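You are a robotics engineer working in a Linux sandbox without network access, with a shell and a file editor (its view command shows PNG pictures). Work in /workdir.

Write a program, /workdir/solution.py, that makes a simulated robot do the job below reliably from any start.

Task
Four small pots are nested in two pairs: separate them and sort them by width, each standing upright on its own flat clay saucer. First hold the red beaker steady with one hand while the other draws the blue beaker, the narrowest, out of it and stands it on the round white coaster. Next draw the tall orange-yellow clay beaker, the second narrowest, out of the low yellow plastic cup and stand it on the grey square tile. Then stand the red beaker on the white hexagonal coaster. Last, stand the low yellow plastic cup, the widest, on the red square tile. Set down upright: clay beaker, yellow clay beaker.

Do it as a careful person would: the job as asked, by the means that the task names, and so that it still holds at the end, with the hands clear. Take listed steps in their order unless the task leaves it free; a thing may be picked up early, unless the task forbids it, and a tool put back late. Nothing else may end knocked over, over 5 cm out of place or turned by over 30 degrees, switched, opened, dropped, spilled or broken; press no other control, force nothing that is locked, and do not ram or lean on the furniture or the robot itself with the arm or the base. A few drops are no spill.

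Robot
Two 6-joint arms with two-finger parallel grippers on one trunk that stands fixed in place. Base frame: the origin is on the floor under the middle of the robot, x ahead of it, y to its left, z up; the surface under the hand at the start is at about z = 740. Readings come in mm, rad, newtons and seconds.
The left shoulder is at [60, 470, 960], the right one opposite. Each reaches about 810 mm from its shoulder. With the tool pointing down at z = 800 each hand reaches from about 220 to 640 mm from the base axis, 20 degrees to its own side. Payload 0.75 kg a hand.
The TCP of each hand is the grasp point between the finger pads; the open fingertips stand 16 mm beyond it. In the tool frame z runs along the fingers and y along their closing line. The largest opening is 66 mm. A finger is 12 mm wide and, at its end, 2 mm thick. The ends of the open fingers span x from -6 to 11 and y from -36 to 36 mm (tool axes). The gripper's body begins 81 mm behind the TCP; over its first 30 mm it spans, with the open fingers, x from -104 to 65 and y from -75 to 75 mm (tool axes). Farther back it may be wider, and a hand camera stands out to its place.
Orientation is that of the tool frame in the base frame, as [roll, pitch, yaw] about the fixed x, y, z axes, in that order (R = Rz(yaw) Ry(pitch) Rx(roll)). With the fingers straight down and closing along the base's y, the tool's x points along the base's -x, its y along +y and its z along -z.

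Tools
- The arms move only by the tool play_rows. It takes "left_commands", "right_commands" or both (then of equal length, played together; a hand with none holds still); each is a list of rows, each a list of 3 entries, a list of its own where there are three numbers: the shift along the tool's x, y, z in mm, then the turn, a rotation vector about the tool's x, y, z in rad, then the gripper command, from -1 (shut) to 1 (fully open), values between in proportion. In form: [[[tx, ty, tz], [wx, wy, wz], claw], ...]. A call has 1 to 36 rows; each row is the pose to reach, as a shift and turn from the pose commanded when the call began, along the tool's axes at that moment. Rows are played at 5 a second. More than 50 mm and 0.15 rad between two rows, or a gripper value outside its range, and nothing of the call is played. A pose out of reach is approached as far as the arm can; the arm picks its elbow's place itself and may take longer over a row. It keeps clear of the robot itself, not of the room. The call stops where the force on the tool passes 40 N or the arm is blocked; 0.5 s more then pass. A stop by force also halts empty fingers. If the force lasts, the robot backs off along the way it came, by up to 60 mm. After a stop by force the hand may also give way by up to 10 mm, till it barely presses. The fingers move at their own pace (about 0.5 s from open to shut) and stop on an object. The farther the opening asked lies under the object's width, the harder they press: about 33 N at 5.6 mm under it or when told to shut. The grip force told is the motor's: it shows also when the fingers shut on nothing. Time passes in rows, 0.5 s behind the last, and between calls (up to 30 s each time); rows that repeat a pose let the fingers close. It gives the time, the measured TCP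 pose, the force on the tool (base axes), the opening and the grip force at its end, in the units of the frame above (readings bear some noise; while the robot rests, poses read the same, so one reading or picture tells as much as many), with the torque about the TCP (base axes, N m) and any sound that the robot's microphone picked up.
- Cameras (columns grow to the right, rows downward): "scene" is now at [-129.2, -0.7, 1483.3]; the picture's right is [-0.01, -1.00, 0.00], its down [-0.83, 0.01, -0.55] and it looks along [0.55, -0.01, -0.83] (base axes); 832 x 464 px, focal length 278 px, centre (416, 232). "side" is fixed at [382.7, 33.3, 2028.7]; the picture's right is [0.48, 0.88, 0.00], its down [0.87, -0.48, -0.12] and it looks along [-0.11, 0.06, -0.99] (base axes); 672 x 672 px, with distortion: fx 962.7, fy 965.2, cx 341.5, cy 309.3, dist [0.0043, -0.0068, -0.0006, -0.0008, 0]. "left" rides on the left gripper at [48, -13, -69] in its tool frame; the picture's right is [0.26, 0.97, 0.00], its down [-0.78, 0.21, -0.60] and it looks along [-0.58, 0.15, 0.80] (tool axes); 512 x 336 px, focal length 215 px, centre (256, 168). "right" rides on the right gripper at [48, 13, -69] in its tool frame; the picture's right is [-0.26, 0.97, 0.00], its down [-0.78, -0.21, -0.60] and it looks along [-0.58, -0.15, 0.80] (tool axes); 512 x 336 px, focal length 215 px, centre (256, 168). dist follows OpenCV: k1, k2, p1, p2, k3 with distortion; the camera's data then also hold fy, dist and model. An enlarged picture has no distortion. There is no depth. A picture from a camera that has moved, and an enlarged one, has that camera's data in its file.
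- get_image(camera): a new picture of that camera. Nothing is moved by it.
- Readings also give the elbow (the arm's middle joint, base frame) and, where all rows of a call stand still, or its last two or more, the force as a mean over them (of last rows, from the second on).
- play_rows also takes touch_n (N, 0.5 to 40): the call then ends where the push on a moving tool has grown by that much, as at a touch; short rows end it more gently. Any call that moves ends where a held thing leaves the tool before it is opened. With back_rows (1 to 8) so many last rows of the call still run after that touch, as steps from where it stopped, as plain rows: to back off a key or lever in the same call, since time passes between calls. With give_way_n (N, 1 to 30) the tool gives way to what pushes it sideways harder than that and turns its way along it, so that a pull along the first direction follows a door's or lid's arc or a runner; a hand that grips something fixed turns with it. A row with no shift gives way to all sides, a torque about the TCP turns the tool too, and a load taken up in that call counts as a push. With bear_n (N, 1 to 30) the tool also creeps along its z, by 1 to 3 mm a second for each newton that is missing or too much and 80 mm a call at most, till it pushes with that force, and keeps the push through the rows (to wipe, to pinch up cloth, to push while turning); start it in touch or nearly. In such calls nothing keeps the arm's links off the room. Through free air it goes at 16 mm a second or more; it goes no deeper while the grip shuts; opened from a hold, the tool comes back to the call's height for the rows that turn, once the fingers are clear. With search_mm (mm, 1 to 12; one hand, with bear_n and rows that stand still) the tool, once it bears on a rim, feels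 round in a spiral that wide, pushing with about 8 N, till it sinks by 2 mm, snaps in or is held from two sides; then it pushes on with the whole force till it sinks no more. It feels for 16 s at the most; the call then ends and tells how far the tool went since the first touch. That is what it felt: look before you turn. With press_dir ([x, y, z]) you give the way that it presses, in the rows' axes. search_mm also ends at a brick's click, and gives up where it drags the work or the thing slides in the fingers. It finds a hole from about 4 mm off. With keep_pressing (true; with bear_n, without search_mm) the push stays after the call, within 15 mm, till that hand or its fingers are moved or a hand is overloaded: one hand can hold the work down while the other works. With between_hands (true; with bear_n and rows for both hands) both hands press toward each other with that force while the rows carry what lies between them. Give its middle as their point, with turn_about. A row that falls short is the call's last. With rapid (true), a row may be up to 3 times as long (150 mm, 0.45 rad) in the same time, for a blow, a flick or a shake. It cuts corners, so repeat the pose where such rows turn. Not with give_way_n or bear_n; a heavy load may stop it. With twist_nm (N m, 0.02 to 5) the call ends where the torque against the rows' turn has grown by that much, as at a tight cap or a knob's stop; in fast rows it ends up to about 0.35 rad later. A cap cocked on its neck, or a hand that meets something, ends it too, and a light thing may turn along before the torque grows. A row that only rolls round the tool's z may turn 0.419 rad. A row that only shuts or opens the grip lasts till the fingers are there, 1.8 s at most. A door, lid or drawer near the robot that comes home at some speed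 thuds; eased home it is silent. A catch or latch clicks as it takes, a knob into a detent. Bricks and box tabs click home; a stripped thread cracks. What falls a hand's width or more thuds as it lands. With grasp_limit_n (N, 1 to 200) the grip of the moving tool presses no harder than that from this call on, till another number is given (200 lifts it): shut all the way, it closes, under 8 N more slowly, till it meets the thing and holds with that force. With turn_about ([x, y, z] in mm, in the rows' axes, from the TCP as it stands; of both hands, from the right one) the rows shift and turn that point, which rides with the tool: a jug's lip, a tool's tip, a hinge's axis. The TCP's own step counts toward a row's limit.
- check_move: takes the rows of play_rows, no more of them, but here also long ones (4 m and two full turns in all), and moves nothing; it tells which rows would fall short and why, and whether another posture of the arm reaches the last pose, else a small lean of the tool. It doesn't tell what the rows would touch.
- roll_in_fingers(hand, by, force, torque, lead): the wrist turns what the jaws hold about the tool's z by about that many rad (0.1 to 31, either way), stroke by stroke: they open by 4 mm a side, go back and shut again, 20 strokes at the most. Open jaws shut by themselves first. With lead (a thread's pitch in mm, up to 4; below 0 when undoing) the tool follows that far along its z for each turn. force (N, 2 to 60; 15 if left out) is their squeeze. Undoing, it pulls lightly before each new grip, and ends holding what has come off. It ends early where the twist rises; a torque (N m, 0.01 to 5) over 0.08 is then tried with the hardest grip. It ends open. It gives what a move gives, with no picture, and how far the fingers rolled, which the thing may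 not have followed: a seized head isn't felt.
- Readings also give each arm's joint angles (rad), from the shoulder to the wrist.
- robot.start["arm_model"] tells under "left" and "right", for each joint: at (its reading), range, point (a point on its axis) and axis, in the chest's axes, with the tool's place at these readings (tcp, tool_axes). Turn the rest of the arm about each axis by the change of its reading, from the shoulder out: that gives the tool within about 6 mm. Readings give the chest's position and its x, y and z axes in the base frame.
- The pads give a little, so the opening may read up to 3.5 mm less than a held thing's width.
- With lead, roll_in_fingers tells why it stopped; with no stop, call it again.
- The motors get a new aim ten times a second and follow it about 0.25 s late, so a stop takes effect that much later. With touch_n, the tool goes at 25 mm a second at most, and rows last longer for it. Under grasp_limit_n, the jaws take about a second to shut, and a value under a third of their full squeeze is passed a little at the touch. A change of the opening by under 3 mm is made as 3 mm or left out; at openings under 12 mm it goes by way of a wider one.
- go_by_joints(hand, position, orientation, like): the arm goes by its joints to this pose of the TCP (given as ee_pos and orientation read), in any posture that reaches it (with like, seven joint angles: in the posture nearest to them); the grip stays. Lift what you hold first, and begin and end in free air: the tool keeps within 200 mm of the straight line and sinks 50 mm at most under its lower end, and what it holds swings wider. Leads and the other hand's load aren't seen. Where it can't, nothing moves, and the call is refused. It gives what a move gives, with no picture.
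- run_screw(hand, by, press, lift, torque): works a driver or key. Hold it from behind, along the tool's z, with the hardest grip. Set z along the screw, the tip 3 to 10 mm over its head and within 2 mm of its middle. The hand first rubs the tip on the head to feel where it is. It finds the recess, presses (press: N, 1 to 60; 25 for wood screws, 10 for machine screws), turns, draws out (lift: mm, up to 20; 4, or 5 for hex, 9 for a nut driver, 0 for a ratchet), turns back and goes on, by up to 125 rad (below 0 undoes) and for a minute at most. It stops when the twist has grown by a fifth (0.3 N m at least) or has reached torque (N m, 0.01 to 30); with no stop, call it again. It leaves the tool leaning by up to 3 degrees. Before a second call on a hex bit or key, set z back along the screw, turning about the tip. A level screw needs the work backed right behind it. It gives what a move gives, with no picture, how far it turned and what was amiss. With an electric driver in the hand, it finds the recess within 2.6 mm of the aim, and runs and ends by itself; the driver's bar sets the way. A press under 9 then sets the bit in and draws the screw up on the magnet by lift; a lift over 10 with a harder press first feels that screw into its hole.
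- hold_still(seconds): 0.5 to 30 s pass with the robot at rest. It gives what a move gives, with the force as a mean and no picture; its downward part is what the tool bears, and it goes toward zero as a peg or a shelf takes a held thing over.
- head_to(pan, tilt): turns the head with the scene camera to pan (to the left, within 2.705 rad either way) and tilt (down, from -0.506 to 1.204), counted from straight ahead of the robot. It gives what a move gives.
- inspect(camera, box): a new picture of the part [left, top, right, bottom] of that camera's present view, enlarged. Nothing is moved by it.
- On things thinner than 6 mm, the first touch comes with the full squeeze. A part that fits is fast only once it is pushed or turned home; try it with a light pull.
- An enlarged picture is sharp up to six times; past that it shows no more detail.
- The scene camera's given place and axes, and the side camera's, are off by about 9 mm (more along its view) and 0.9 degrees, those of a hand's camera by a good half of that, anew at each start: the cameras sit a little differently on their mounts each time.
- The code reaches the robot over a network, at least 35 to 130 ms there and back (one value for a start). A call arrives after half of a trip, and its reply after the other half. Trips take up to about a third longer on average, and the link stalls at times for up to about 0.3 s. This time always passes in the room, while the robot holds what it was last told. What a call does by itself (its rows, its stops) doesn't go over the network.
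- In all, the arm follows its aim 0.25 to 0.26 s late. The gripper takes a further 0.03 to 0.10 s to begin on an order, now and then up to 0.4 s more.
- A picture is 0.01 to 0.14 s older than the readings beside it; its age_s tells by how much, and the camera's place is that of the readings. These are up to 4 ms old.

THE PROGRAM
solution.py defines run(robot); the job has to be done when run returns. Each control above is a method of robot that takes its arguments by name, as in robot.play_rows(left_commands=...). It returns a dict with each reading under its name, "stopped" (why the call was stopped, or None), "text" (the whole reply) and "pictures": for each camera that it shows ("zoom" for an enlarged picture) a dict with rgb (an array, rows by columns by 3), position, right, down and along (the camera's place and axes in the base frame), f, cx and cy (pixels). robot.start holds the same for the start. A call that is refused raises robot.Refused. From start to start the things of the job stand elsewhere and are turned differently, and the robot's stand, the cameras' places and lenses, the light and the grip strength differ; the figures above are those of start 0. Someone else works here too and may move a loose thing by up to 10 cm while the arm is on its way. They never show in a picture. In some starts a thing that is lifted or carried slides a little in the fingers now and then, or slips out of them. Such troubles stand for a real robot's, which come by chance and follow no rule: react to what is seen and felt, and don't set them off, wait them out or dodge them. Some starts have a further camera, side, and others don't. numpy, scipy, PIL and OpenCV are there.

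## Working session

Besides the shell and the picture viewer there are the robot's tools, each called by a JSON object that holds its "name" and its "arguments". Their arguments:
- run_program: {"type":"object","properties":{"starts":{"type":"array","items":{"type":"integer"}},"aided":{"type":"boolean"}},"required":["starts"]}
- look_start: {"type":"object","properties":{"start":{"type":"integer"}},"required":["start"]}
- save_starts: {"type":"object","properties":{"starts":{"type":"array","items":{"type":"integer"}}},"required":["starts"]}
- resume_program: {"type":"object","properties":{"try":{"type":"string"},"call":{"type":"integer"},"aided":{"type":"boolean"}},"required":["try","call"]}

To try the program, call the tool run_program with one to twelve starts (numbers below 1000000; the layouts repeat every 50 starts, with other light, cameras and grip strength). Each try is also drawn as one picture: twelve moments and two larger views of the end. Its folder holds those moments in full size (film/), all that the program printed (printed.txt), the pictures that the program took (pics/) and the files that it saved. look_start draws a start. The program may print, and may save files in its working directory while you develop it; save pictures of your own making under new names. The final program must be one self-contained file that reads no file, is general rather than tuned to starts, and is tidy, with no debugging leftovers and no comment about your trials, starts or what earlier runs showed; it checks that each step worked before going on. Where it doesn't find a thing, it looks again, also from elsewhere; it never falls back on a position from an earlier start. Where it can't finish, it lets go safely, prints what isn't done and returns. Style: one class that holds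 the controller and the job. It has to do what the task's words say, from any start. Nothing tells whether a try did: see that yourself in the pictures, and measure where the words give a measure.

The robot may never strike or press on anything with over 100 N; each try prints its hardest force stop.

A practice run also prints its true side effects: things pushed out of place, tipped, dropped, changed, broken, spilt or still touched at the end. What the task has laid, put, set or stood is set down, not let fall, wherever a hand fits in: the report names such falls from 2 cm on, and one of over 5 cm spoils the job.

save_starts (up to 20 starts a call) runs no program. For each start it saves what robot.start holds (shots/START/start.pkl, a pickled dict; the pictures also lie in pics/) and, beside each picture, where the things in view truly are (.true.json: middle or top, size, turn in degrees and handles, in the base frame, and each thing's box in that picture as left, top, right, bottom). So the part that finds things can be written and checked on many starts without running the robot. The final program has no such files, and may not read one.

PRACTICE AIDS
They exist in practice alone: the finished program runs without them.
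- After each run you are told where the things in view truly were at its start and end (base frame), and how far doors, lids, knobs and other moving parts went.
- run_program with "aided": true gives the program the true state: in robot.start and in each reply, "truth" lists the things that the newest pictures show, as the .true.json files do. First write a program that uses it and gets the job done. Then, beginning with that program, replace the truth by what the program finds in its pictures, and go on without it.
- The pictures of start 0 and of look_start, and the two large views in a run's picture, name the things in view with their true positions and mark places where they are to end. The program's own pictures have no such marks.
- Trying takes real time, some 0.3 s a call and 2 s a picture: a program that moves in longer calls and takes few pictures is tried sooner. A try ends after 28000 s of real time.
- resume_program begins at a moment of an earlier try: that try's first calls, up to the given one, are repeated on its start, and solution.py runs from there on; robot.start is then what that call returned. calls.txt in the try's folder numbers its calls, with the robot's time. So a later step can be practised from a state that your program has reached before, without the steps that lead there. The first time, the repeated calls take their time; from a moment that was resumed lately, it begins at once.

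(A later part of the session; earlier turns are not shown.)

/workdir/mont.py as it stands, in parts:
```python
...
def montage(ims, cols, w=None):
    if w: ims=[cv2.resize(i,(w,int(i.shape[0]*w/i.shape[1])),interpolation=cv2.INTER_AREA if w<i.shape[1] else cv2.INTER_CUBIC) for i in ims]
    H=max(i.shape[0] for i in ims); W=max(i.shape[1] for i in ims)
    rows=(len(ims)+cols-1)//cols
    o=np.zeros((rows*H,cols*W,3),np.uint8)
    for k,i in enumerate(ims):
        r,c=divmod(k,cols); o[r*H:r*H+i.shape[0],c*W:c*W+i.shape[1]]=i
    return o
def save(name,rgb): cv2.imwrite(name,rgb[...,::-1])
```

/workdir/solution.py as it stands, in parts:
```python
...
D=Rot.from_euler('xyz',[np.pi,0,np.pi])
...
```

{"name": "run_program", "arguments": {"starts": [0,1,5,7], "aided": true}}

```text
start 0: the program ran to its end; ended at 98 s after 116 calls; force stops 0; side effects: none; picture: runs/004_start0/film.png
truly, at the start (base frame, mm): red clay beaker middle [319.0, 190.0, 767.0], turned -90.0 degrees; blue clay beaker middle [320.0, 189.0, 781.0], turned -90.0 degrees; round clay coaster middle [378.0, 378.0, 743.0], turned -129.0 degrees; yellow clay beaker middle [320.0, -10.0, 775.0], turned -90.0 degrees; damp clay tile middle [343.0, -140.0, 743.0], turned 91.0 degrees; hexagonal clay coaster middle [446.0, 125.0, 743.0], turned 87.0 degrees; yellow slip cup middle [320.0, -10.0, 756.0], turned -90.0 degrees; red clay ornament middle [331.0, 92.0, 743.0], turned 123.0 degrees; wheel speed dial middle [595.0, 330.0, 794.0], turned to 0.0 degrees (shut 0.0, open 120.0); kitchen scale tare button middle [534.0, 485.0, 759.0], slid to -0.0 (shut 0.0, open 2.0); wheel head middle [700.0, 330.0, 838.0], turned to 0.0 degrees (shut 0.0, open 180.0);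 mini pottery wheel middle [670.0, 330.0, 787.0], turned -90.0 degrees; damp clay cup middle [640.0, 185.0, 774.0], turned -90.0 degrees; kitchen scale middle [620.0, 540.0, 749.0], turned -90.0 degrees; dry clay vase middle [555.0, 30.0, 780.0], turned -90.0 degrees; ware board middle [595.0, 105.0, 744.0], turned -90.0 degrees
truly, at the end (base frame, mm): red clay beaker middle [319.0, 190.0, 767.0], turned -90.0 degrees; blue clay beaker middle [320.0, 189.0, 781.0], turned -90.0 degrees; round clay coaster middle [378.0, 378.0, 743.0], turned -129.0 degrees; yellow clay beaker middle [320.0, -10.0, 775.0], turned -90.0 degrees; damp clay tile middle [343.0, -140.0, 743.0], turned 91.0 degrees; hexagonal clay coaster middle [446.0, 125.0, 743.0], turned 87.0 degrees; yellow slip cup middle [320.0, -10.0, 756.0], turned -90.0 degrees; red clay ornament middle [331.0, 92.0, 743.0], turned 123.0 degrees; kitchen scale tare button middle [534.0, 485.0, 759.0], slid to -0.0 (shut 0.0, open 2.0); wheel speed dial middle [595.0, 330.0, 794.0], turned to 0.0 degrees (shut 0.0, open 120.0); sanding sponge middle [592.0, -578.0, 753.0]; kitchen scale middle [620.0, 540.0, 749.0], turned -90.0 degrees; lump of soft clay middle [570.0, -216.0, 766.0]
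truly, parts that move: wheel speed dial turns from 0 (shut) to 120 (open) degrees: 0 at the start, 0 to 0 on the way, 0 at the end; kitchen scale tare button slides from 0 (shut) to 2 (open) mm: -0 at the start, -0 to -0 on the way, -0 at the end; wheel head turns from 0 (shut) to 180 (open) degrees: 0 at the start, 0 to 0 on the way, 0 at the end
.4  -5.2 -27. ] [-2.1   1.37  0.12] None 57.2 [0.998, 0.581, 0.0, 1.279, 0.002, 1.326, 0.995]
right err [  2.  -28.1  21.7] [ 1.18 -0.58 -0.2 ] None 58.8 [1.091, 1.08, 0.0, 0.248, 0.002, 1.791, 1.093]
right err [  0.2   1.9 -14.6] [-1.07  0.69  0.03] None 60.3 [1.002, 0.581, 0.0, 1.234, 0.002, 1.347, 0.998]
right err [-2.2 -3.8 17.6] [ 1.12 -0.69  0.21] None 61.8 [0.819, 0.85, 0.0, 0.707, 0.005, 1.564, 0.815]
right err [ -0.2   3.3 -16. ] [-0.72  1.55 -0.25] None 63.5 [0.609, 0.522, 0.0, 1.412, 0.005, 1.236, 0.611]
right err [ 1.  -1.3  0.7] [ 0.09 -0.69  0.09] None 65.2 [0.843, 0.133, 0.0, 1.958, -0.009, 1.04, 0.846]
right err [-1.2 -5.2 11.4] [ 0.78 -0.92 -0.22] None 67.3 [0.998, 0.522, 0.0, 1.316, -0.007, 1.285, 0.218]
right err [ 1.2  1.8 -0.1] [-0.23 -0.32 -0.13] None 69.4 [1.002, 0.572, 0.0, 1.271, -0.007, 1.3, -0.565]
right err [ -0.9   1.3 -14.3] [-1.38  1.06  0.53] None 70.7 [0.918, 0.435, 0.0, 1.59, 0.272, 0.885, -0.808]
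right err [-0.1  0.3  1.4] [0.28 0.16 0.41] None 72.2 [0.82, 0.325, 0.0, 1.857, 0.895, 0.607, -1.422]
right err [0.  0.2 7.3] [ 0.42 -1.32 -0.43] None 73.3 [0.764, 0.319, 0.0, 2.005, 1.545, 0.621, -2.082]
right err [ 0.8 -4.   4.1] [0.64 0.5  0.04] None 75.2 [0.976, 0.63, 0.0, 1.464, 1.262, 0.511, -1.58]
right err [  0.2   5.6 -11.6] [-0.53  0.49  0.01] None 77.4 [1.037, 0.333, 0.0, 1.806, -0.164, 0.503, 0.284]
right err [-1.2 -4.2 13.8] [ 0.52 -0.71  0.22] None 79.5 [1.187, 0.41, 0.0, 1.593, -0.592, 0.998, 1.478]
right err [-0.1  1.8 -0.1] [ 0.19 -0.42 -0.29] None 81.8 [0.873, 0.78, 0.0, 0.958, 0.33, 1.681, 0.866]
right err [  0.7   0.  -15.8] [-1.12  1.84 -0.36] None 83.3 [0.991, 0.586, 0.0, 1.232, 0.016, 1.358, 0.993]
right err [ 0.5 -0.7  1.1] [-0.14 -0.43  0.51] None 85.2 [1.0, 0.56, 0.0, 1.285, -0.007, 1.295, 1.778]
right err [-1.2  1.   0.4] [-0.13 -0.24  0.36] None 87.1 [0.826, 0.426, 0.0, 1.611, 0.581, 0.935, 1.726]
right err [-0.2 -1.5 14.3] [ 1.58 -0.42 -1.17] None 90.0 [0.995, 0.51, 0.0, 1.258, 0.009, 1.346, 1.012]
right err [0.6 0.5 1. ] [ 0.03 -0.11  0.44] None 91.4 [1.0, 0.548, 0.0, 1.241, 0.0, 1.353, 0.991]
right err [0.5 0.8 1.1] [-0.09 -0.4   0.38] None 92.8 [1.002, 0.548, 0.0, 1.239, -0.007, 1.353, 0.997]
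right err [-0.4  1.8  0.9] [0.09 0.   0.09] None 93.7 [1.002, 0.548, 0.0, 1.239, 0.002, 1.353, 0.998]
right err [-0.3  1.2 -0.2] [ 0.09 -0.   -0.21] None 94.6 [1.0, 0.548, 0.0, 1.243, 0.002, 1.351, 1.002]
right err [ 3.6  0.8 -3.7] [ 0.32  0.63 -0.09] None 97.7 [0.087, -0.429, 0.0, 2.138, 0.007, 1.442, 0.087]

start 1: the program ran to its end; ended at 97 s after 116 calls; force stops 0; side effects: none; picture: runs/004_start1/film.png
truly, at the start (base frame, mm): red clay beaker middle [369.0, 190.0, 767.0], turned -90.0 degrees; blue clay beaker middle [370.0, 190.0, 781.0], turned -90.0 degrees; round clay coaster middle [519.0, 280.0, 743.0], turned -113.0 degrees; yellow clay beaker middle [370.0, -10.0, 775.0], turned -90.0 degrees; damp clay tile middle [450.0, -170.0, 743.0], turned -152.0 degrees; hexagonal clay coaster middle [412.0, 82.0, 743.0], turned -76.0 degrees; yellow slip cup middle [370.0, -10.0, 756.0], turned -90.0 degrees; red clay ornament middle [516.0, 30.0, 743.0], turned 48.0 degrees; dry clay vase middle [605.0, 30.0, 780.0], turned -90.0 degrees; wheel speed dial middle [645.0, 330.0, 794.0], turned to 0.0 degrees (shut 0.0, open 120.0); lump of soft clay middle [620.0, -215.0, 766.0]; ware board middle [645.0, 105.0, 744.0], turned -90.0 degrees; damp clay cup middle [690.0, 185.0, 774.0], turned -90.0 degrees; canvas board middle [645.0, -220.0, 746.0], turned -90.0 degrees; damp clay bowl middle [692.0, 100.0, 762.0], turned -90.0 degrees; wheel head middle [750.0, 330.0, 838.0], turned to 0.0 degrees (shut 0.0, open 180.0)
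truly, at the end (base frame, mm): red clay beaker middle [369.0, 190.0, 767.0], turned -90.0 degrees; blue clay beaker middle [370.0, 190.0, 781.0], turned -90.0 degrees; round clay coaster middle [519.0, 280.0, 743.0], turned -113.0 degrees; yellow clay beaker middle [370.0, -10.0, 775.0], turned -90.0 degrees; damp clay tile middle [450.0, -170.0, 743.0], turned -152.0 degrees; hexagonal clay coaster middle [412.0, 82.0, 743.0], turned -76.0 degrees; yellow slip cup middle [370.0, -10.0, 756.0], turned -90.0 degrees; red clay ornament middle [516.0, 30.0, 743.0], turned 48.0 degrees; kitchen scale tare button middle [584.0, 485.0, 759.0], slid to -0.0 (shut 0.0, open 2.0); wheel speed dial middle [645.0, 330.0, 794.0], turned to 0.0 degrees (shut 0.0, open 120.0)
truly, parts that move: wheel speed dial turns from 0 (shut) to 120 (open) degrees: 0 at the start, 0 to 0 on the way, 0 at the end; wheel head turns from 0 (shut) to 180 (open) degrees: 0 at the start, 0 to 0 on the way, 0 at the end; kitchen scale tare button slides from 0 (shut) to 2 (open) mm: -0 at the start, -0 to -0 on the way, -0 at the end
] [-1.98  1.72 -0.06] None 57.0 [1.0, 0.588, 0.0, 1.269, 0.007, 1.332, 0.998]
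right err [  2.6 -27.9  20.9] [ 1.18 -0.8   0.33] None 58.8 [1.091, 1.075, 0.0, 0.26, -0.002, 1.78, 1.084]
right err [ -2.    4.  -14.5] [-1.12  0.46 -0.2 ] None 60.3 [1.007, 0.583, 0.0, 1.232, -0.002, 1.347, 1.011]
right err [-2.8 -3.1 15.7] [ 0.89 -0.29 -0.09] None 61.7 [0.82, 0.859, 0.0, 0.696, 0.009, 1.571, 0.82]
right err [  3.3   2.  -14.9] [-0.09  1.26 -0.03] None 63.4 [0.6, 0.524, 0.0, 1.407, 0.012, 1.232, 0.595]
right err [ 1.1 -1.9  4.7] [-0.09 -0.4   0.09] None 65.0 [0.841, 0.129, 0.0, 1.95, -0.005, 1.061, 0.841]
right err [-1.9 -3.4  7.4] [ 0.66 -1.04 -0.28] None 67.1 [1.004, 0.529, 0.0, 1.318, -0.009, 1.276, 0.225]
right err [-0.2  2.1  0.7] [-0.17  0.02 -0.13] None 69.2 [1.004, 0.572, 0.0, 1.269, -0.003, 1.306, -0.567]
right err [ -0.4   1.2 -14.5] [-1.73  0.73  0.87] None 70.5 [0.92, 0.438, 0.0, 1.587, 0.265, 0.89, -0.81]
right err [-0.7  1.3  1.5] [ 0.39 -0.16  0.49] None 71.7 [0.824, 0.323, 0.0, 1.857, 0.899, 0.602, -1.426]
right err [ 1.6 -0.2  8. ] [ 0.7  -0.86 -0.52] None 72.8 [0.759, 0.321, 0.0, 2.002, 1.545, 0.628, -2.075]
right err [-1.  -3.5  4.1] [ 0.64  0.34 -0.31] None 74.5 [0.981, 0.627, 0.0, 1.471, 1.267, 0.501, -1.581]
right err [ 3.   3.4 -9.9] [-0.93  0.55  0.01] None 76.7 [1.03, 0.332, 0.0, 1.798, -0.157, 0.52, 0.272]
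right err [-1.9 -4.2 11.4] [ 1.11 -0.72  0.1 ] None 78.8 [1.187, 0.407, 0.0, 1.607, -0.595, 0.981, 1.489]
right err [-0.4  2.6  1. ] [-0.4  -0.48 -0.2 ] None 81.0 [0.876, 0.787, 0.0, 0.941, 0.325, 1.695, 0.876]
right err [  1.8  -0.4 -15.5] [-1.18  1.72  0.34] None 82.6 [0.991, 0.586, 0.0, 1.23, 0.012, 1.36, 0.981]
right err [-0.3 -0.3  0.1] [-0.06 -0.35  0.1 ] None 84.7 [1.002, 0.562, 0.0, 1.288, -0.005, 1.29, 1.785]
right err [-0.6  0.9  1.4] [0.01 0.19 0.11] None 86.5 [0.822, 0.426, 0.0, 1.609, 0.59, 0.941, 1.726]
right err [ 0.1 -2.6 13.6] [ 1.58 -0.76 -0.88] None 89.4 [0.995, 0.504, 0.0, 1.271, 0.005, 1.337, 1.009]
right err [ 0.  -0.2 -0.3] [ 0.09 -0.17  0.09] None 90.8 [1.0, 0.543, 0.0, 1.251, -0.002, 1.342, 0.998]
right err [-0.2  0.5  0.9] [-0.02 -0.06  0.26] None 92.1 [1.002, 0.546, 0.0, 1.243, -0.002, 1.353, 0.995]
right err [-0.4  0.6  0. ] [-0.21 -0.    0.32] None 93.5 [1.002, 0.55, 0.0, 1.239, -0.002, 1.356, 0.995]
right err [-0.5  1.1  0.1] [-0.09  0.11  0.09] None 94.3 [1.002, 0.55, 0.0, 1.239, 0.0, 1.356, 0.998]
right err [ 0.2  2.4 -7.6] [ 0.66  0.29 -0.21] None 97.4 [0.091, -0.443, 0.0, 2.162, 0.012, 1.426, 0.091]

start 5: the program ran to its end; ended at 96 s after 116 calls; force stops 0; side effects: none; picture: runs/004_start5/film.png
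truly, at the start (base frame, mm): red clay beaker middle [319.0, 190.0, 767.0], turned -90.0 degrees; blue clay beaker middle [320.0, 189.0, 781.0], turned -90.0 degrees; round clay coaster middle [444.0, 300.0, 743.0], turned 90.0 degrees; yellow clay beaker middle [320.0, -10.0, 775.0], turned -90.0 degrees; damp clay tile middle [278.0, -112.0, 743.0], turned -52.0 degrees; hexagonal clay coaster middle [434.0, 141.0, 743.0], turned -164.0 degrees; yellow slip cup middle [320.0, -10.0, 756.0], turned -90.0 degrees; red clay ornament middle [333.0, 90.0, 743.0], turned -139.0 degrees; dry clay vase middle [555.0, 30.0, 780.0], turned -90.0 degrees; lump of soft clay middle [570.0, -216.0, 766.0]; wheel speed dial middle [595.0, 330.0, 794.0], turned to 0.0 degrees (shut 0.0, open 120.0); kitchen scale tare button middle [534.0, 485.0, 759.0], slid to -0.0 (shut 0.0, open 2.0); canvas board middle [595.0, -220.0, 746.0], turned -90.0 degrees; ware board middle [595.0, 105.0, 744.0], turned -90.0 degrees; unpainted clay star middle [648.0, 24.0, 752.0], turned -90.0 degrees; wheel head middle [700.0, 330.0, 838.0], turned to 0.0 degrees (shut 0.0, open 180.0)
truly, at the end (base frame, mm): red clay beaker middle [319.0, 190.0, 767.0], turned -90.0 degrees; blue clay beaker middle [320.0, 189.0, 781.0], turned -90.0 degrees; round clay coaster middle [444.0, 300.0, 743.0], turned 90.0 degrees; yellow clay beaker middle [320.0, -10.0, 775.0], turned -90.0 degrees; damp clay tile middle [278.0, -112.0, 743.0], turned -52.0 degrees; hexagonal clay coaster middle [434.0, 141.0, 743.0], turned -164.0 degrees; yellow slip cup middle [320.0, -10.0, 756.0], turned -90.0 degrees; red clay ornament middle [333.0, 90.0, 743.0], turned -139.0 degrees; kitchen scale tare button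 middle [534.0, 485.0, 759.0], slid to -0.0 (shut 0.0, open 2.0); wheel speed dial middle [595.0, 330.0, 794.0], turned to 0.0 degrees (shut 0.0, open 120.0); sanding sponge middle [592.0, -578.0, 753.0]; kitchen scale middle [620.0, 540.0, 749.0], turned -90.0 degrees; lump of soft clay middle [570.0, -216.0, 766.0]
truly, parts that move: wheel speed dial turns from 0 (shut) to 120 (open) degrees: 0 at the start, 0 to 0 on the way, 0 at the end; kitchen scale tare button slides from 0 (shut) to 2 (open) mm: -0 at the start, -0 to -0 on the way, -0 at the end; wheel head turns from 0 (shut) to 180 (open) degrees: 0 at the start, 0 to 0 on the way, 0 at the end
9] [-2.21  1.49 -0.06] None 57.3 [1.0, 0.583, 0.0, 1.267, 0.002, 1.339, 1.0]
right err [  2.3 -27.5  22.3] [ 1.58 -0.63  0.1 ] None 59.0 [1.089, 1.061, 0.0, 0.283, 0.003, 1.768, 1.087]
right err [ -2.9   4.3 -16.2] [-1.29  0.69 -0.2 ] None 60.4 [1.009, 0.586, 0.0, 1.23, 0.0, 1.351, 1.012]
right err [-0.8 -2.  16.7] [ 1.24 -0.8   0.1 ] None 61.8 [0.819, 0.86, 0.0, 0.691, 0.005, 1.566, 0.817]
right err [  1.6   1.2 -14.7] [-0.55  1.6   0.1 ] None 63.5 [0.602, 0.524, 0.0, 1.407, 0.009, 1.243, 0.597]
right err [ 4.8 -1.3  4.3] [ 0.03 -0.57  0.09] None 65.2 [0.836, 0.136, 0.0, 1.941, -0.009, 1.059, 0.838]
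right err [-3.4 -4.   9.5] [ 0.74 -1.12 -0.51] None 67.2 [1.005, 0.522, 0.0, 1.323, -0.01, 1.278, 0.23]
right err [-1.2  3.6 -0.4] [-0.23  0.09  0.22] None 69.3 [1.005, 0.576, 0.0, 1.264, 0.0, 1.307, -0.569]
right err [  0.3  -0.5 -14.3] [-1.61  0.73  0.3 ] None 70.5 [0.918, 0.433, 0.0, 1.593, 0.265, 0.885, -0.801]
right err [-1.   1.   0.9] [0.22 0.07 0.33] None 71.8 [0.824, 0.325, 0.0, 1.857, 0.892, 0.606, -1.417]
right err [2.2 0.9 9.7] [ 0.59 -1.06  0.  ] None 72.9 [0.759, 0.321, 0.0, 1.993, 1.529, 0.632, -2.066]
right err [-0.5 -4.5  4.6] [ 0.69  0.11 -0.42] None 74.5 [0.981, 0.623, 0.0, 1.478, 1.278, 0.496, -1.595]
right err [  3.5   2.6 -12.5] [-0.34  0.72 -0.22] None 76.5 [1.025, 0.333, 0.0, 1.81, -0.147, 0.499, 0.265]
right err [-2.4 -2.  13.4] [ 0.43 -0.6   0.34] None 78.6 [1.19, 0.415, 0.0, 1.587, -0.59, 1.002, 1.475]
right err [-0.8  1.6 -0.9] [-0.19 -0.48 -0.12] None 80.9 [0.876, 0.782, 0.0, 0.955, 0.326, 1.684, 0.867]
right err [  0.1   0.3 -15. ] [-1.07  1.83  0.05] None 82.3 [0.993, 0.585, 0.0, 1.229, 0.017, 1.361, 0.988]
right err [ 1.1 -1.1  0.4] [-0.06 -0.35 -0.01] None 84.4 [0.998, 0.56, 0.0, 1.288, -0.005, 1.29, 1.785]
right err [-1.4  0.8  1.7] [-0.08 -0.05  0.4 ] None 86.2 [0.824, 0.426, 0.0, 1.609, 0.585, 0.941, 1.728]
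right err [ 0.4 -0.1 13.7] [ 1.58 -0.59 -1.11] None 89.1 [0.997, 0.515, 0.0, 1.253, 0.007, 1.346, 1.012]
right err [ 0.8 -1.4  2.7] [ 0.32 -0.34  0.38] None 89.9 [0.997, 0.538, 0.0, 1.251, -0.002, 1.347, 0.99]
right err [ 0.1 -0.1 -2.6] [-0.43 -0.23  0.49] None 90.8 [1.002, 0.552, 0.0, 1.246, -0.005, 1.349, 0.993]
right err [-0.2  0.1 -2.6] [-0.38 -0.06  0.09] None 91.7 [1.002, 0.552, 0.0, 1.244, -0.003, 1.351, 1.0]
right err [-1.2  0.8 -2.4] [-0.09  0.29 -0.32] None 93.0 [1.0, 0.552, 0.0, 1.244, 0.005, 1.351, 1.004]
right err [ 1.   3.7 -2.5] [ 1.01  0.63 -0.1 ] None 96.1 [0.089, -0.438, 0.0, 2.142, 0.019, 1.447, 0.087]

start 7: the program ran to its end; ended at 105 s after 116 calls; force stops 0; side effects: none; picture: runs/004_start7/film.png
truly, at the start (base frame, mm): red clay beaker middle [369.0, 90.0, 767.0], turned -90.0 degrees; blue clay beaker middle [370.0, 89.0, 781.0], turned -90.0 degrees; round clay coaster middle [517.0, 265.0, 743.0], turned -158.0 degrees; yellow clay beaker middle [370.0, -110.0, 775.0], turned -90.0 degrees; damp clay tile middle [542.0, -158.0, 743.0], turned -168.0 degrees; hexagonal clay coaster middle [377.0, -16.0, 743.0], turned 175.0 degrees; yellow slip cup middle [370.0, -110.0, 756.0], turned -90.0 degrees; red clay ornament middle [479.0, 60.0, 743.0], turned -78.0 degrees; wheel speed dial middle [645.0, 230.0, 794.0], turned to 0.0 degrees (shut 0.0, open 120.0); kitchen scale tare button middle [584.0, 385.0, 759.0], slid to -0.0 (shut 0.0, open 2.0); damp clay cup middle [690.0, 85.0, 774.0], turned -90.0 degrees; wheel head middle [750.0, 230.0, 838.0], turned to 0.0 degrees (shut 0.0, open 180.0); dry clay vase middle [605.0, -70.0, 780.0], turned -90.0 degrees; mini pottery wheel middle [720.0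, 230.0, 787.0], turned -90.0 degrees; ware board middle [645.0, 5.0, 744.0], turned -90.0 degrees; damp clay bowl middle [692.0, 0.0, 762.0], turned -90.0 degrees
truly, at the end (base frame, mm): red clay beaker middle [369.0, 90.0, 767.0], turned -90.0 degrees; blue clay beaker middle [370.0, 89.0, 781.0], turned -90.0 degrees; round clay coaster middle [517.0, 265.0, 743.0], turned -158.0 degrees; yellow clay beaker middle [370.0, -110.0, 775.0], turned -90.0 degrees; damp clay tile middle [542.0, -158.0, 743.0], turned -168.0 degrees; hexagonal clay coaster middle [377.0, -16.0, 743.0], turned 175.0 degrees; yellow slip cup middle [370.0, -110.0, 756.0], turned -90.0 degrees; red clay ornament middle [479.0, 60.0, 743.0], turned -78.0 degrees; kitchen scale tare button middle [584.0, 385.0, 759.0], slid to -0.0 (shut 0.0, open 2.0); lump of soft clay middle [620.0, -316.0, 766.0]
truly, parts that move: wheel speed dial turns from 0 (shut) to 120 (open) degrees: 0 at the start, 0 to 0 on the way, 0 at the end; kitchen scale tare button slides from 0 (shut) to 2 (open) mm: -0 at the start, -0 to -0 on the way, -0 at the end; wheel head turns from 0 (shut) to 180 (open) degrees: 0 at the start, 0 to 0 on the way, 0 at the end; top drawer slides from 0 (shut) to 304 (open) mm: 0 at the start, 0 to 0 on the way, 0 at the end
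5.9] [-1.81  1.49  0.11] None 62.0 [0.995, 0.586, 0.0, 1.265, 0.005, 1.332, 0.991]
right err [  2.9 -28.3  21.9] [ 1.29 -0.63 -0.31] None 63.8 [1.089, 1.084, 0.0, 0.239, 0.002, 1.796, 1.093]
right err [ -2.5   0.1 -14.8] [-1.3   0.97  0.1 ] None 65.5 [1.002, 0.574, 0.0, 1.246, 0.003, 1.347, 0.998]
right err [-0.7  0.3 17.9] [ 1.3  -0.91  0.22] None 67.1 [0.822, 0.869, 0.0, 0.668, 0.005, 1.576, 0.819]
right err [ -1.1   0.9 -17. ] [-0.49  1.61 -0.2 ] None 68.9 [0.606, 0.517, 0.0, 1.426, 0.01, 1.229, 0.604]
right err [ 4.9 -2.1  4.9] [-0.03 -0.4  -0.21] None 70.7 [0.833, 0.134, 0.0, 1.941, -0.005, 1.061, 0.838]
right err [-3.5 -2.3 10.1] [ 0.78 -1.32 -0.51] None 72.8 [1.009, 0.525, 0.0, 1.316, -0.014, 1.279, 0.234]
right err [-1.   2.9  0.1] [0.11 0.09 0.39] None 75.0 [1.004, 0.571, 0.0, 1.272, 0.002, 1.299, -0.574]
right err [  0.6   0.  -16. ] [-2.01  0.84  0.51] None 76.4 [0.918, 0.44, 0.0, 1.588, 0.262, 0.888, -0.801]
right err [-1.4  0.4  1.5] [0.51 0.03 0.81] None 77.8 [0.822, 0.323, 0.0, 1.861, 0.902, 0.607, -1.435]
right err [2.3 0.3 9.1] [ 0.59 -1.19 -0.76] None 78.9 [0.763, 0.319, 0.0, 2.002, 1.546, 0.621, -2.077]
right err [ 0.1 -5.1  6.6] [ 0.58  0.5  -0.08] None 80.7 [0.976, 0.621, 0.0, 1.471, 1.26, 0.511, -1.578]
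right err [ -0.3   5.7 -13.3] [-0.86  0.36  0.07] None 82.9 [1.04, 0.337, 0.0, 1.805, -0.176, 0.506, 0.297]
right err [-0.3 -3.6 12.6] [ 1.07 -0.37 -0.1 ] None 85.0 [1.183, 0.412, 0.0, 1.592, -0.586, 0.991, 1.48]
right err [0.4 1.9 0.7] [-0.08 -0.99 -0.17] None 87.4 [0.876, 0.78, 0.0, 0.953, 0.321, 1.681, 0.869]
right err [  0.7  -0.3 -17.5] [-1.52  2.29 -0.18] None 89.0 [0.99, 0.593, 0.0, 1.223, 0.021, 1.368, 0.988]
right err [-0.2 -1.   0. ] [-0.06 -0.19  0.28] None 91.2 [1.0, 0.56, 0.0, 1.29, -0.003, 1.292, 1.78]
right err [-1.4  1.2  2.2] [-0.1  -0.33  0.36] None 93.2 [0.826, 0.422, 0.0, 1.609, 0.581, 0.939, 1.728]
right err [ 1.8 -1.3 14.7] [ 1.92 -0.93 -0.99] None 96.1 [0.993, 0.508, 0.0, 1.262, 0.005, 1.337, 1.009]
right err [-0.9 -0.3  0.7] [ 0.09  0.11 -0.03] None 97.1 [1.0, 0.543, 0.0, 1.25, 0.003, 1.351, 0.998]
right err [-0.7  0.3  0.1] [-0.21 -0.12  0.32] None 98.6 [1.002, 0.546, 0.0, 1.244, -0.003, 1.353, 0.997]
right err [-0.9  1.1 -0.5] [-0.21 -0.    0.38] None 100.1 [1.002, 0.55, 0.0, 1.241, -0.002, 1.356, 0.997]
right err [-0.4  0.9 -0.6] [-0.09  0.17  0.21] None 101.5 [1.0, 0.55, 0.0, 1.239, 0.002, 1.354, 0.997]
right err [ 2.6  3.3 -6.8] [ 0.61  0.29 -0.02] None 104.7 [0.094, -0.433, 0.0, 2.152, 0.01, 1.428, 0.091]
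```

```bash
cd /workdir; cat > geo.py <<'E'
import numpy as np, cv2
from scipy.spatial.transform import Rotation as Rot
from scipy.optimize import least_squares
from scipy import ndimage as ndi
class Cam:
    def __init__(s,p=None,**k):
        if p is not None:
            s.rgb=p['rgb']; s.f=float(p['f']); s.c=np.array([p['cx'],p['cy']],float); s.p=np.array(p['position'],float)
            s.R=Rot.from_matrix(np.column_stack([p['right'],p['down'],p['along']])).as_matrix()
        s.__dict__.update(k)
    def moved(s,p,R):
        return Cam(rgb=s.rgb,f=s.f,c=s.c,p=p,R=R)
    def nudged(s,d): return s.moved(s.p+d[:3],Rot.from_rotvec(d[3:]).as_matrix()@s.R)
    def proj(s,X):
        d=(np.asarray(X,float)-s.p)@s.R
        return s.c-0.5+s.f*d[...,:2]/np.maximum(d[...,2:],1e-3)
    def ray(s,u):
        u=np.asarray(u,float); return np.concatenate([(u-s.c+0.5)/s.f,np.ones(u.shape[:-1]+(1,))],-1)@s.R.T
    def plane(s,u,z):
        r=s.ray(u); return s.p+r*((z-s.p[2])/r[...,2:])
X0,X1,Y0,Y1=170,690,-430,530
def grid(z=740,step=1.):
    xs,ys=np.meshgrid(np.arange(X0,X1,step),np.arange(Y0,Y1,step),indexing='ij')
    return np.stack([xs,ys,np.full_like(xs,z)],-1)
def ortho(cams,z=740):
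    G=grid(z); acc=np.zeros(G.shape,np.float32); W=np.zeros(G.shape[:2],np.float32)
    for c in cams:
        u=c.proj(G).astype(np.float32); h,w=c.rgb.shape[:2]
        m=np.clip(np.minimum(np.minimum(u[...,0],w-1-u[...,0]),np.minimum(u[...,1],h-1-u[...,1]))/30,0,1)
        acc+=cv2.remap(c.rgb.astype(np.float32),u[...,0],u[...,1],cv2.INTER_LINEAR)*m[...,None]; W+=m
    return acc/np.maximum(W,1e-6)[...,None],W>0
E
python3 -c "
import pickle; from mont import *; from geo import *
O=[]
for s in (0,1,5,7):
    L=pickle.load(open(f'runs/004_start{s}/log.pkl','rb'))
    C=[Cam(r['pictures']['zoom']) for t,r,_ in L if t=='map']
    O.append(ortho(C)[0][::-1,::-1].astype(np.uint8))
    print([c.rgb.mean((0,1)).round() for c in C],C[0].f)
save('v/m1.png',montage(O,2,860))
L=pickle.load(open(f'runs/004_start5/log.pkl','rb'))
save('v/m2.png',montage([r['pictures'][t.split('_')[0]]['rgb'] for t,r,_ in L if t in('right','right_f')][1:],5,340))
"
```

```text
[array([97., 79., 59.]), array([127., 102.,  75.]), array([136., 112.,  85.]), array([124., 103.,  80.]), array([141., 117.,  89.]), array([145., 123.,  96.])] 1672.4
[array([94., 78., 58.]), array([111.,  93.,  69.]), array([114.,  97.,  74.]), array([118., 102.,  79.]), array([133., 113.,  87.]), array([127., 110.,  84.])] 1661.1
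[array([99., 82., 62.]), array([138., 114.,  84.]), array([160., 135., 102.]), array([121., 104.,  81.]), array([146., 124.,  94.]), array([163., 142., 111.])] 1668.8
[array([123., 100.,  71.]), array([137., 111.,  81.]), array([154., 129.,  96.]), array([151., 127.,  96.]), array([158., 130.,  97.]), array([169., 143., 109.])] 1662.2
```

View /workdir/v/m1.png

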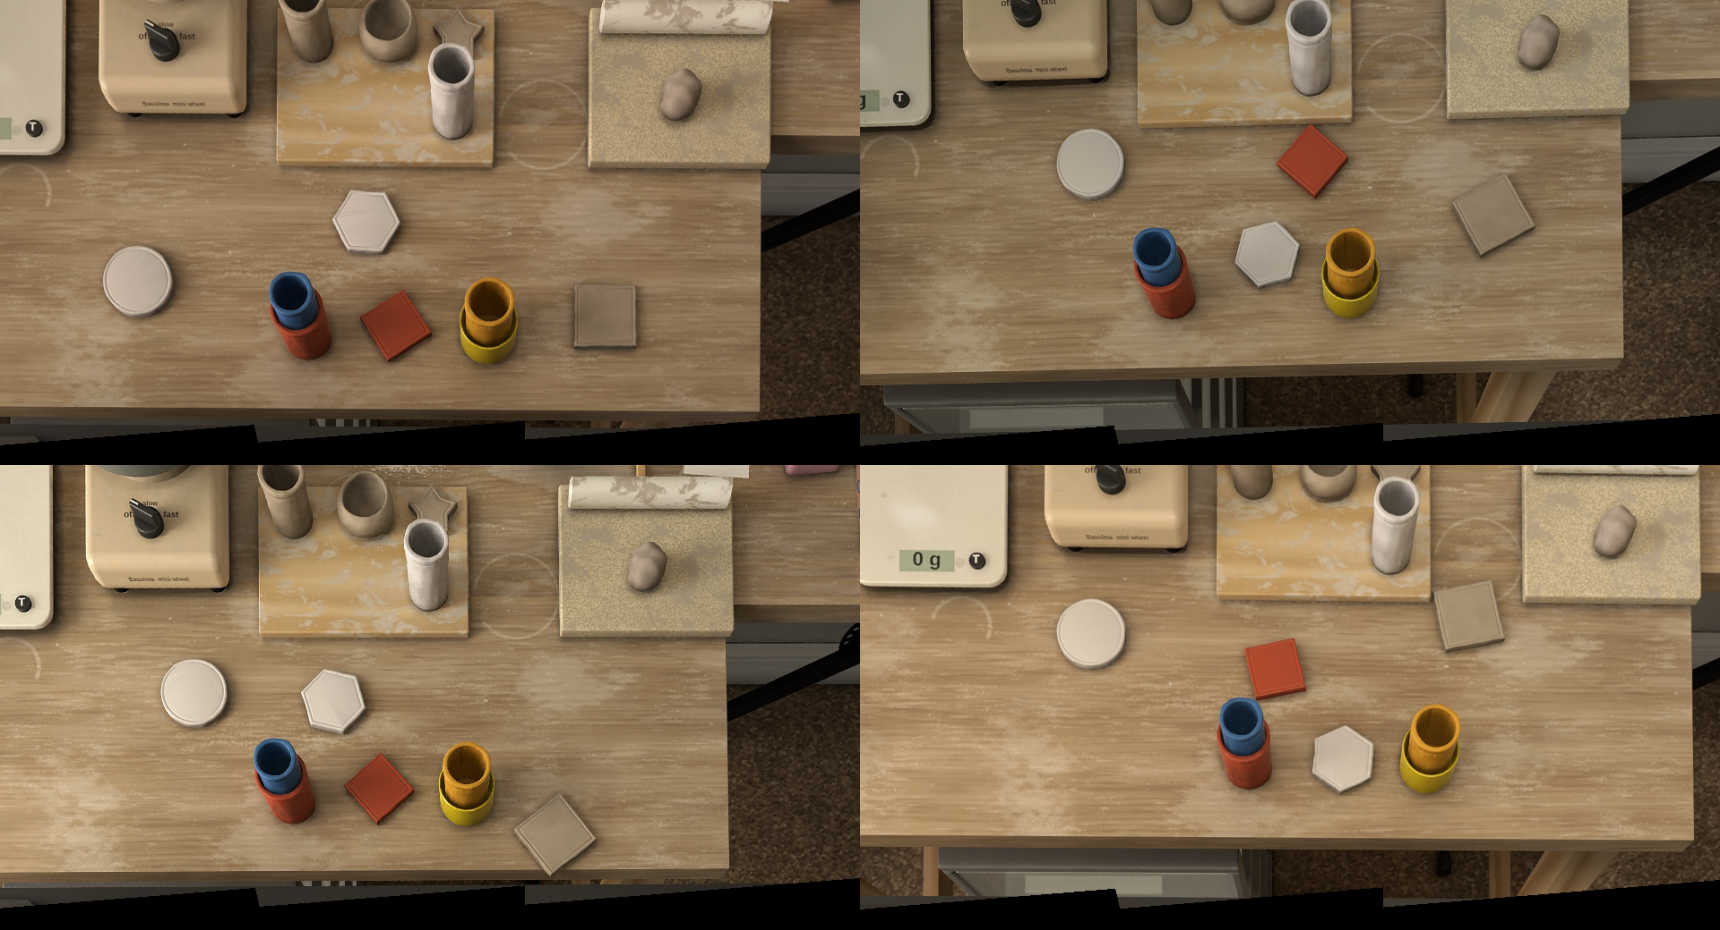

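View /workdir/v/m2.png

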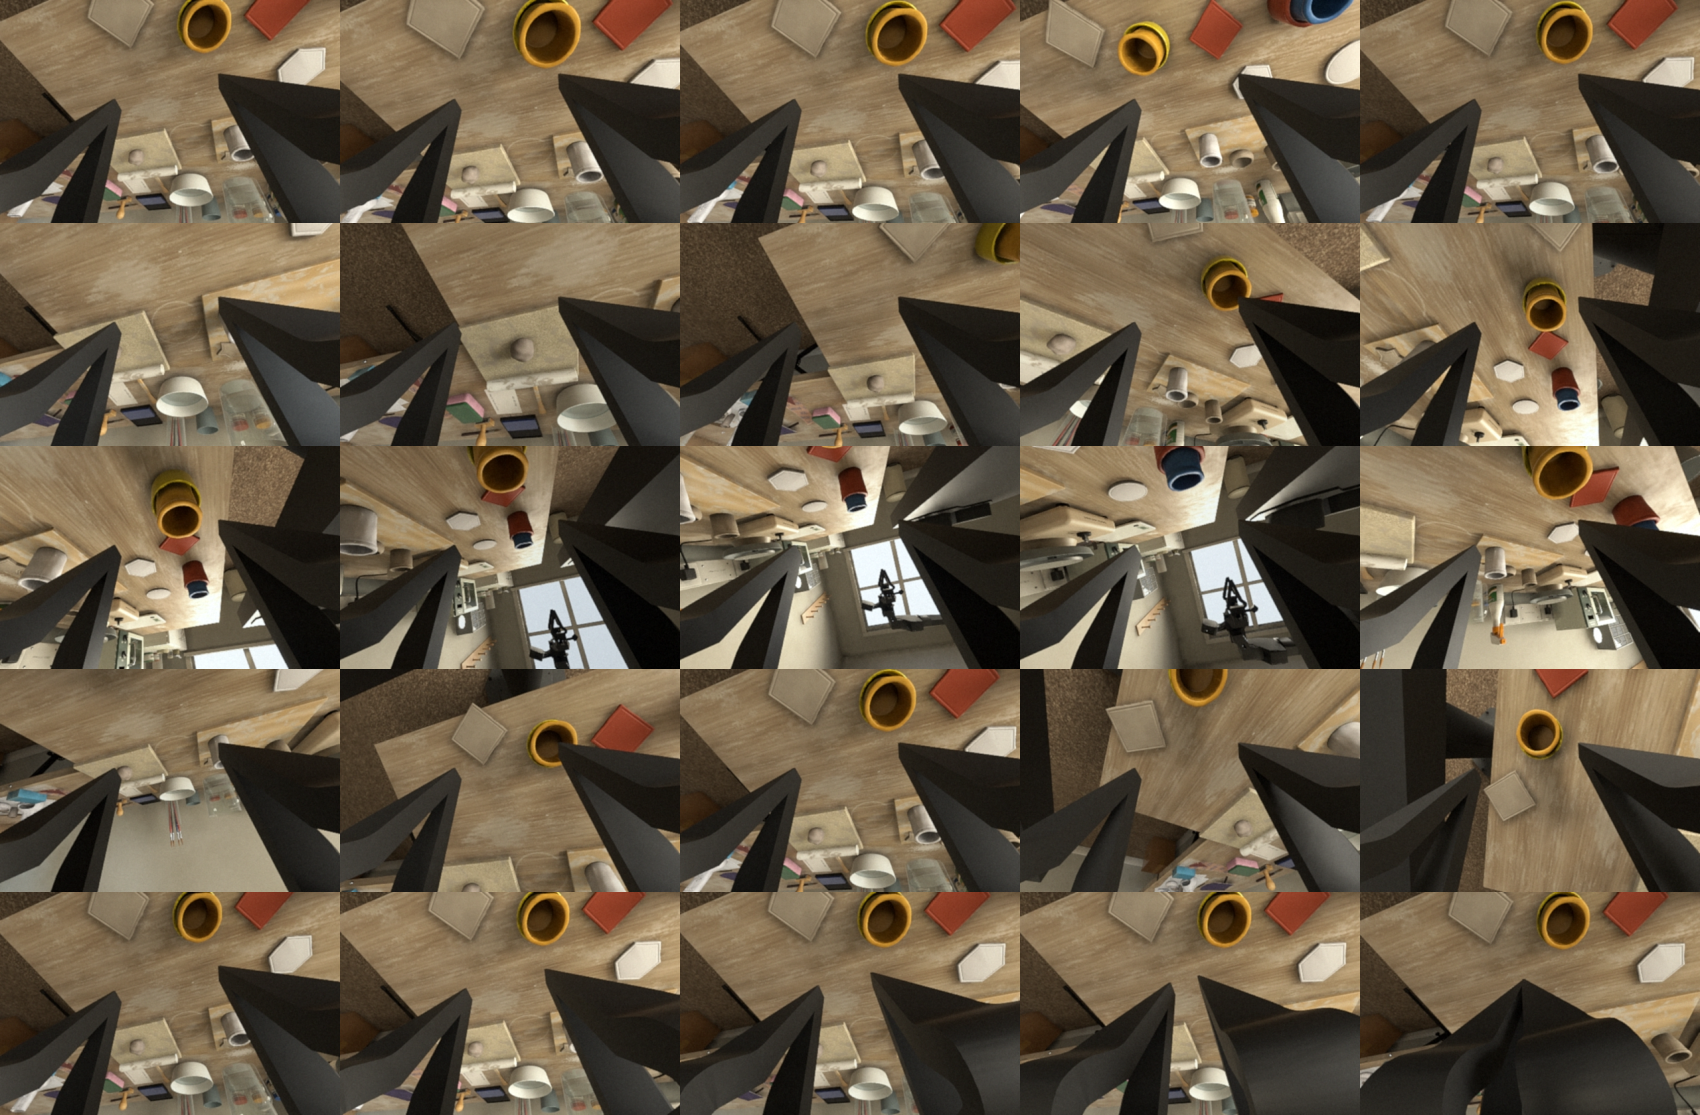

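```bash
cd /workdir
cat > fit.py <<'E'
from geo import *
def ring(r,z,n=48,ph=0):
    a=np.arange(n)*2*np.pi/n+ph; return np.stack([r*np.cos(a),r*np.sin(a),np.full(n,float(z))],1)
def lathe(prof): return np.vstack([ring(r,z) for r,z in prof])
MOD={'red':lathe([(26,0),(28,3),(28.5,50),(27,53)]),'blue':lathe([(22,47),(22.5,68),(21,71)]),
 'orange':lathe([(24.5,29),(25.5,59),(24,62)]),'cup':lathe([(28,0),(30.5,32.5)]),
 'round':lathe([(38,0),(38,5.5),(36.5,7)]),
 'hex':np.vstack([ring(r,z,6) for r,z in [(38.3,0),(38.3,5.5),(36.5,7)]]),
 'grey':np.vstack([ring(r*2**.5,z,4,np.pi/4) for r,z in [(34.3,0),(34.3,5.5),(33,7)]]),
 'tile':np.vstack([ring(r*2**.5,z,4,np.pi/4) for r,z in [(29.2,0),(29.2,5.5),(28,7)]])}
NAME={'red':'red clay beaker','blue':'blue clay beaker','orange':'yellow clay beaker','cup':'yellow slip cup','round':'round clay coaster','hex':'hexagonal clay coaster','grey':'damp clay tile','tile':'red clay ornament'}
def outline(cam,P,n=90):
    u=cam.proj(P); h=cv2.convexHull(u.astype(np.float32),returnPoints=False)[:,0]
    a=u[h]; b=np.roll(a,-1,0); L=np.linalg.norm(b-a,axis=1)+1e-9; c=np.r_[0,np.cumsum(L)]
    s=(np.arange(n)+.5)*c[-1]/n; k=np.searchsorted(c,s)-1; t=((s-c[k])/L[k])[:,None]
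    N=((b-a)/L[:,None])[k][:,::-1]*[1,-1]
    uu=a[k]*(1-t)+b[k]*t
    N*=np.sign(((uu-u.mean(0))*N).sum(1))[:,None]
    return h[k],np.roll(h,-1)[k],t,uu,N
def chroma(rgb):
    f=cv2.GaussianBlur(rgb.astype(np.float32),(0,0),0.7)+8
    return np.dstack([np.log(f[...,0]/f[...,1]),np.log(f[...,2]/f[...,1]),np.log(f.mean(2))])
def truthd(r): return {t['name']:t for t in r['truth']}
E
cat > t1.py <<'E'
import pickle; from mont import *; from fit import *
def edges(F,uu,N,L):
    s=np.arange(-L,L+.1,.5); q=(uu[:,None]+N[:,None]*s[None,:,None]).astype(np.float32)
    pr=cv2.remap(F,q[...,0],q[...,1],cv2.INTER_LINEAR,borderMode=cv2.BORDER_REPLICATE)
    g=np.linalg.norm(ndi.gaussian_filter1d(pr,2,axis=1,order=1)*[1,.6,.0],axis=2)
    g2=np.abs(ndi.gaussian_filter1d(pr[...,2],2,axis=1,order=1))
    return s,g,g2
def calib(L,vis=None):
    C=[Cam(r['pictures']['zoom']) for t,r,_ in L if t=='map']
    T={}
    for t,r,_ in L[:12]: T.update(truthd(r))
    F=[chroma(c.rgb) for c in C]
    W={}
    for k in ('red','blue','orange','cup','round','hex','tile'):
        t=T[NAME[k]]; W[k]=Rot.from_euler('z',t['yaw'],degrees=True).apply(MOD[k])+[*t['centre'][:2],t['foot_top_z'][0]]
    # coarse: blue blob
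    d=np.zeros(6)
    c,f=max(zip(C,F),key=lambda a:(a[1][...,0]<-.3).sum()); ys,xs=np.nonzero((f[...,0]<-.3)&(f[...,1]>.1))
    d[:2]=np.array(T[NAME['blue']]['centre'][:2])-c.plane([xs.mean(),ys.mean()],806)[:2]
    for Lr in (16,12,8,5,4,3):
        cs=[]
        for i,(c,f) in enumerate(zip(C,F)):
            cc=c.nudged(d)
            for k,P in W.items():
                a,b,t,uu,N=outline(cc,P); X=P[a]*(1-t)+P[b]*t
                ok=(uu>10).all(1)&(uu<[820,452]).all(1)
                if k in('blue','orange'): ok&=X[:,2]>P[:,2].min()+3
                if k in('red','cup'):
                    hull=cv2.convexHull(cc.proj(W['blue' if k=='red' else 'orange']).astype(np.float32))
                    ok&=np.array([cv2.pointPolygonTest(hull,tuple(map(float,p)),True)<-4 for p in uu])
                if ok.sum()<5: continue
                s,g,g2=edges(f,uu[ok],N[ok],Lr); j=g.argmax(1)
                cs.append((i,k,X[ok],N[ok],uu[ok]+N[ok]*s[j][:,None]))
        def res(d): return np.concatenate([((C[i].nudged(d).proj(X)-m)*N).sum(1) for i,k,X,N,m in cs]+[d[:3]/[8,8,8]*3,d[3:]/.012*3])
        d=least_squares(res,d,loss='soft_l1',f_scale=1.5,x_scale=[1,1,1,.001,.001,.001]).x
    if vis is not None:
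        print(d[:3].round(1),np.degrees(d[3:]).round(2),{k:np.round(np.median(np.concatenate([-((C[i].nudged(d).proj(X)-m)*N).sum(1) for i,kk,X,N,m in cs if kk==k])),1) for k in W})
        for k,P in W.items():
            c=min(C,key=lambda c:np.abs((c.nudged(d).proj(P.mean(0))-[416,232])/[416,232]).max()).nudged(d)
            u=c.proj(P.mean(0)).astype(int); im=cv2.resize(cv2.getRectSubPix(c.rgb,(170,170),(float(u[0])+.5,float(u[1])+.5)),None,fx=1.5,fy=1.5,interpolation=cv2.INTER_CUBIC)
            for p in outline(c,P,60)[3]: cv2.circle(im,tuple(((p-u+84+.5)*1.5-.5).round().astype(int)),1,(0,255,0),-1)
            vis.append(im)
    return d
if __name__=='__main__':
    vis=[];D={}
    for s in (0,1,5,7):
        D[s]=calib(pickle.load(open(f'runs/004_start{s}/log.pkl','rb')),vis)
    pickle.dump(D,open('scenecal.pkl','wb'))
    save('v/m1.png',montage(vis[:14],7))
E
python3 t1.py
```

```text
Traceback (most recent call last):
  File "/workdir/t1.py", line 47, in <module>
    D[s]=calib(pickle.load(open(f'runs/004_start{s}/log.pkl','rb')),vis)
         ~~~~~^^^^^^^^^^^^^^^^^^^^^^^^^^^^^^^^^^^^^^^^^^^^^^^^^^^^^^^^^^
  File "/workdir/t1.py", line 23, in calib
    cc=c.nudged(d)
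  File "/workdir/geo.py", line 13, in nudged
    def nudged(s,d): return s.moved(s.p+d[:3],Rot.from_rotvec(d[3:]).as_matrix()@s.R)
                            ~~~~~~~^^^^^^^^^^^^^^^^^^^^^^^^^^^^^^^^^^^^^^^^^^^^^^^^^^
  File "/workdir/geo.py", line 12, in moved
    return Cam(rgb=s.rgb,f=s.f,c=s.c,p=p,R=R)
  File "/workdir/geo.py", line 8, in __init__
    s.rgb=p['rgb']; s.f=float(p['f']); s.c=np.array([p['cx'],p['cy']],float); s.p=np.array(p['position'],float)
          ~^^^^^^^
IndexError: only integers, slices (`:`), ellipsis (`...`), numpy.newaxis (`None`) and integer or boolean arrays are valid indices
```

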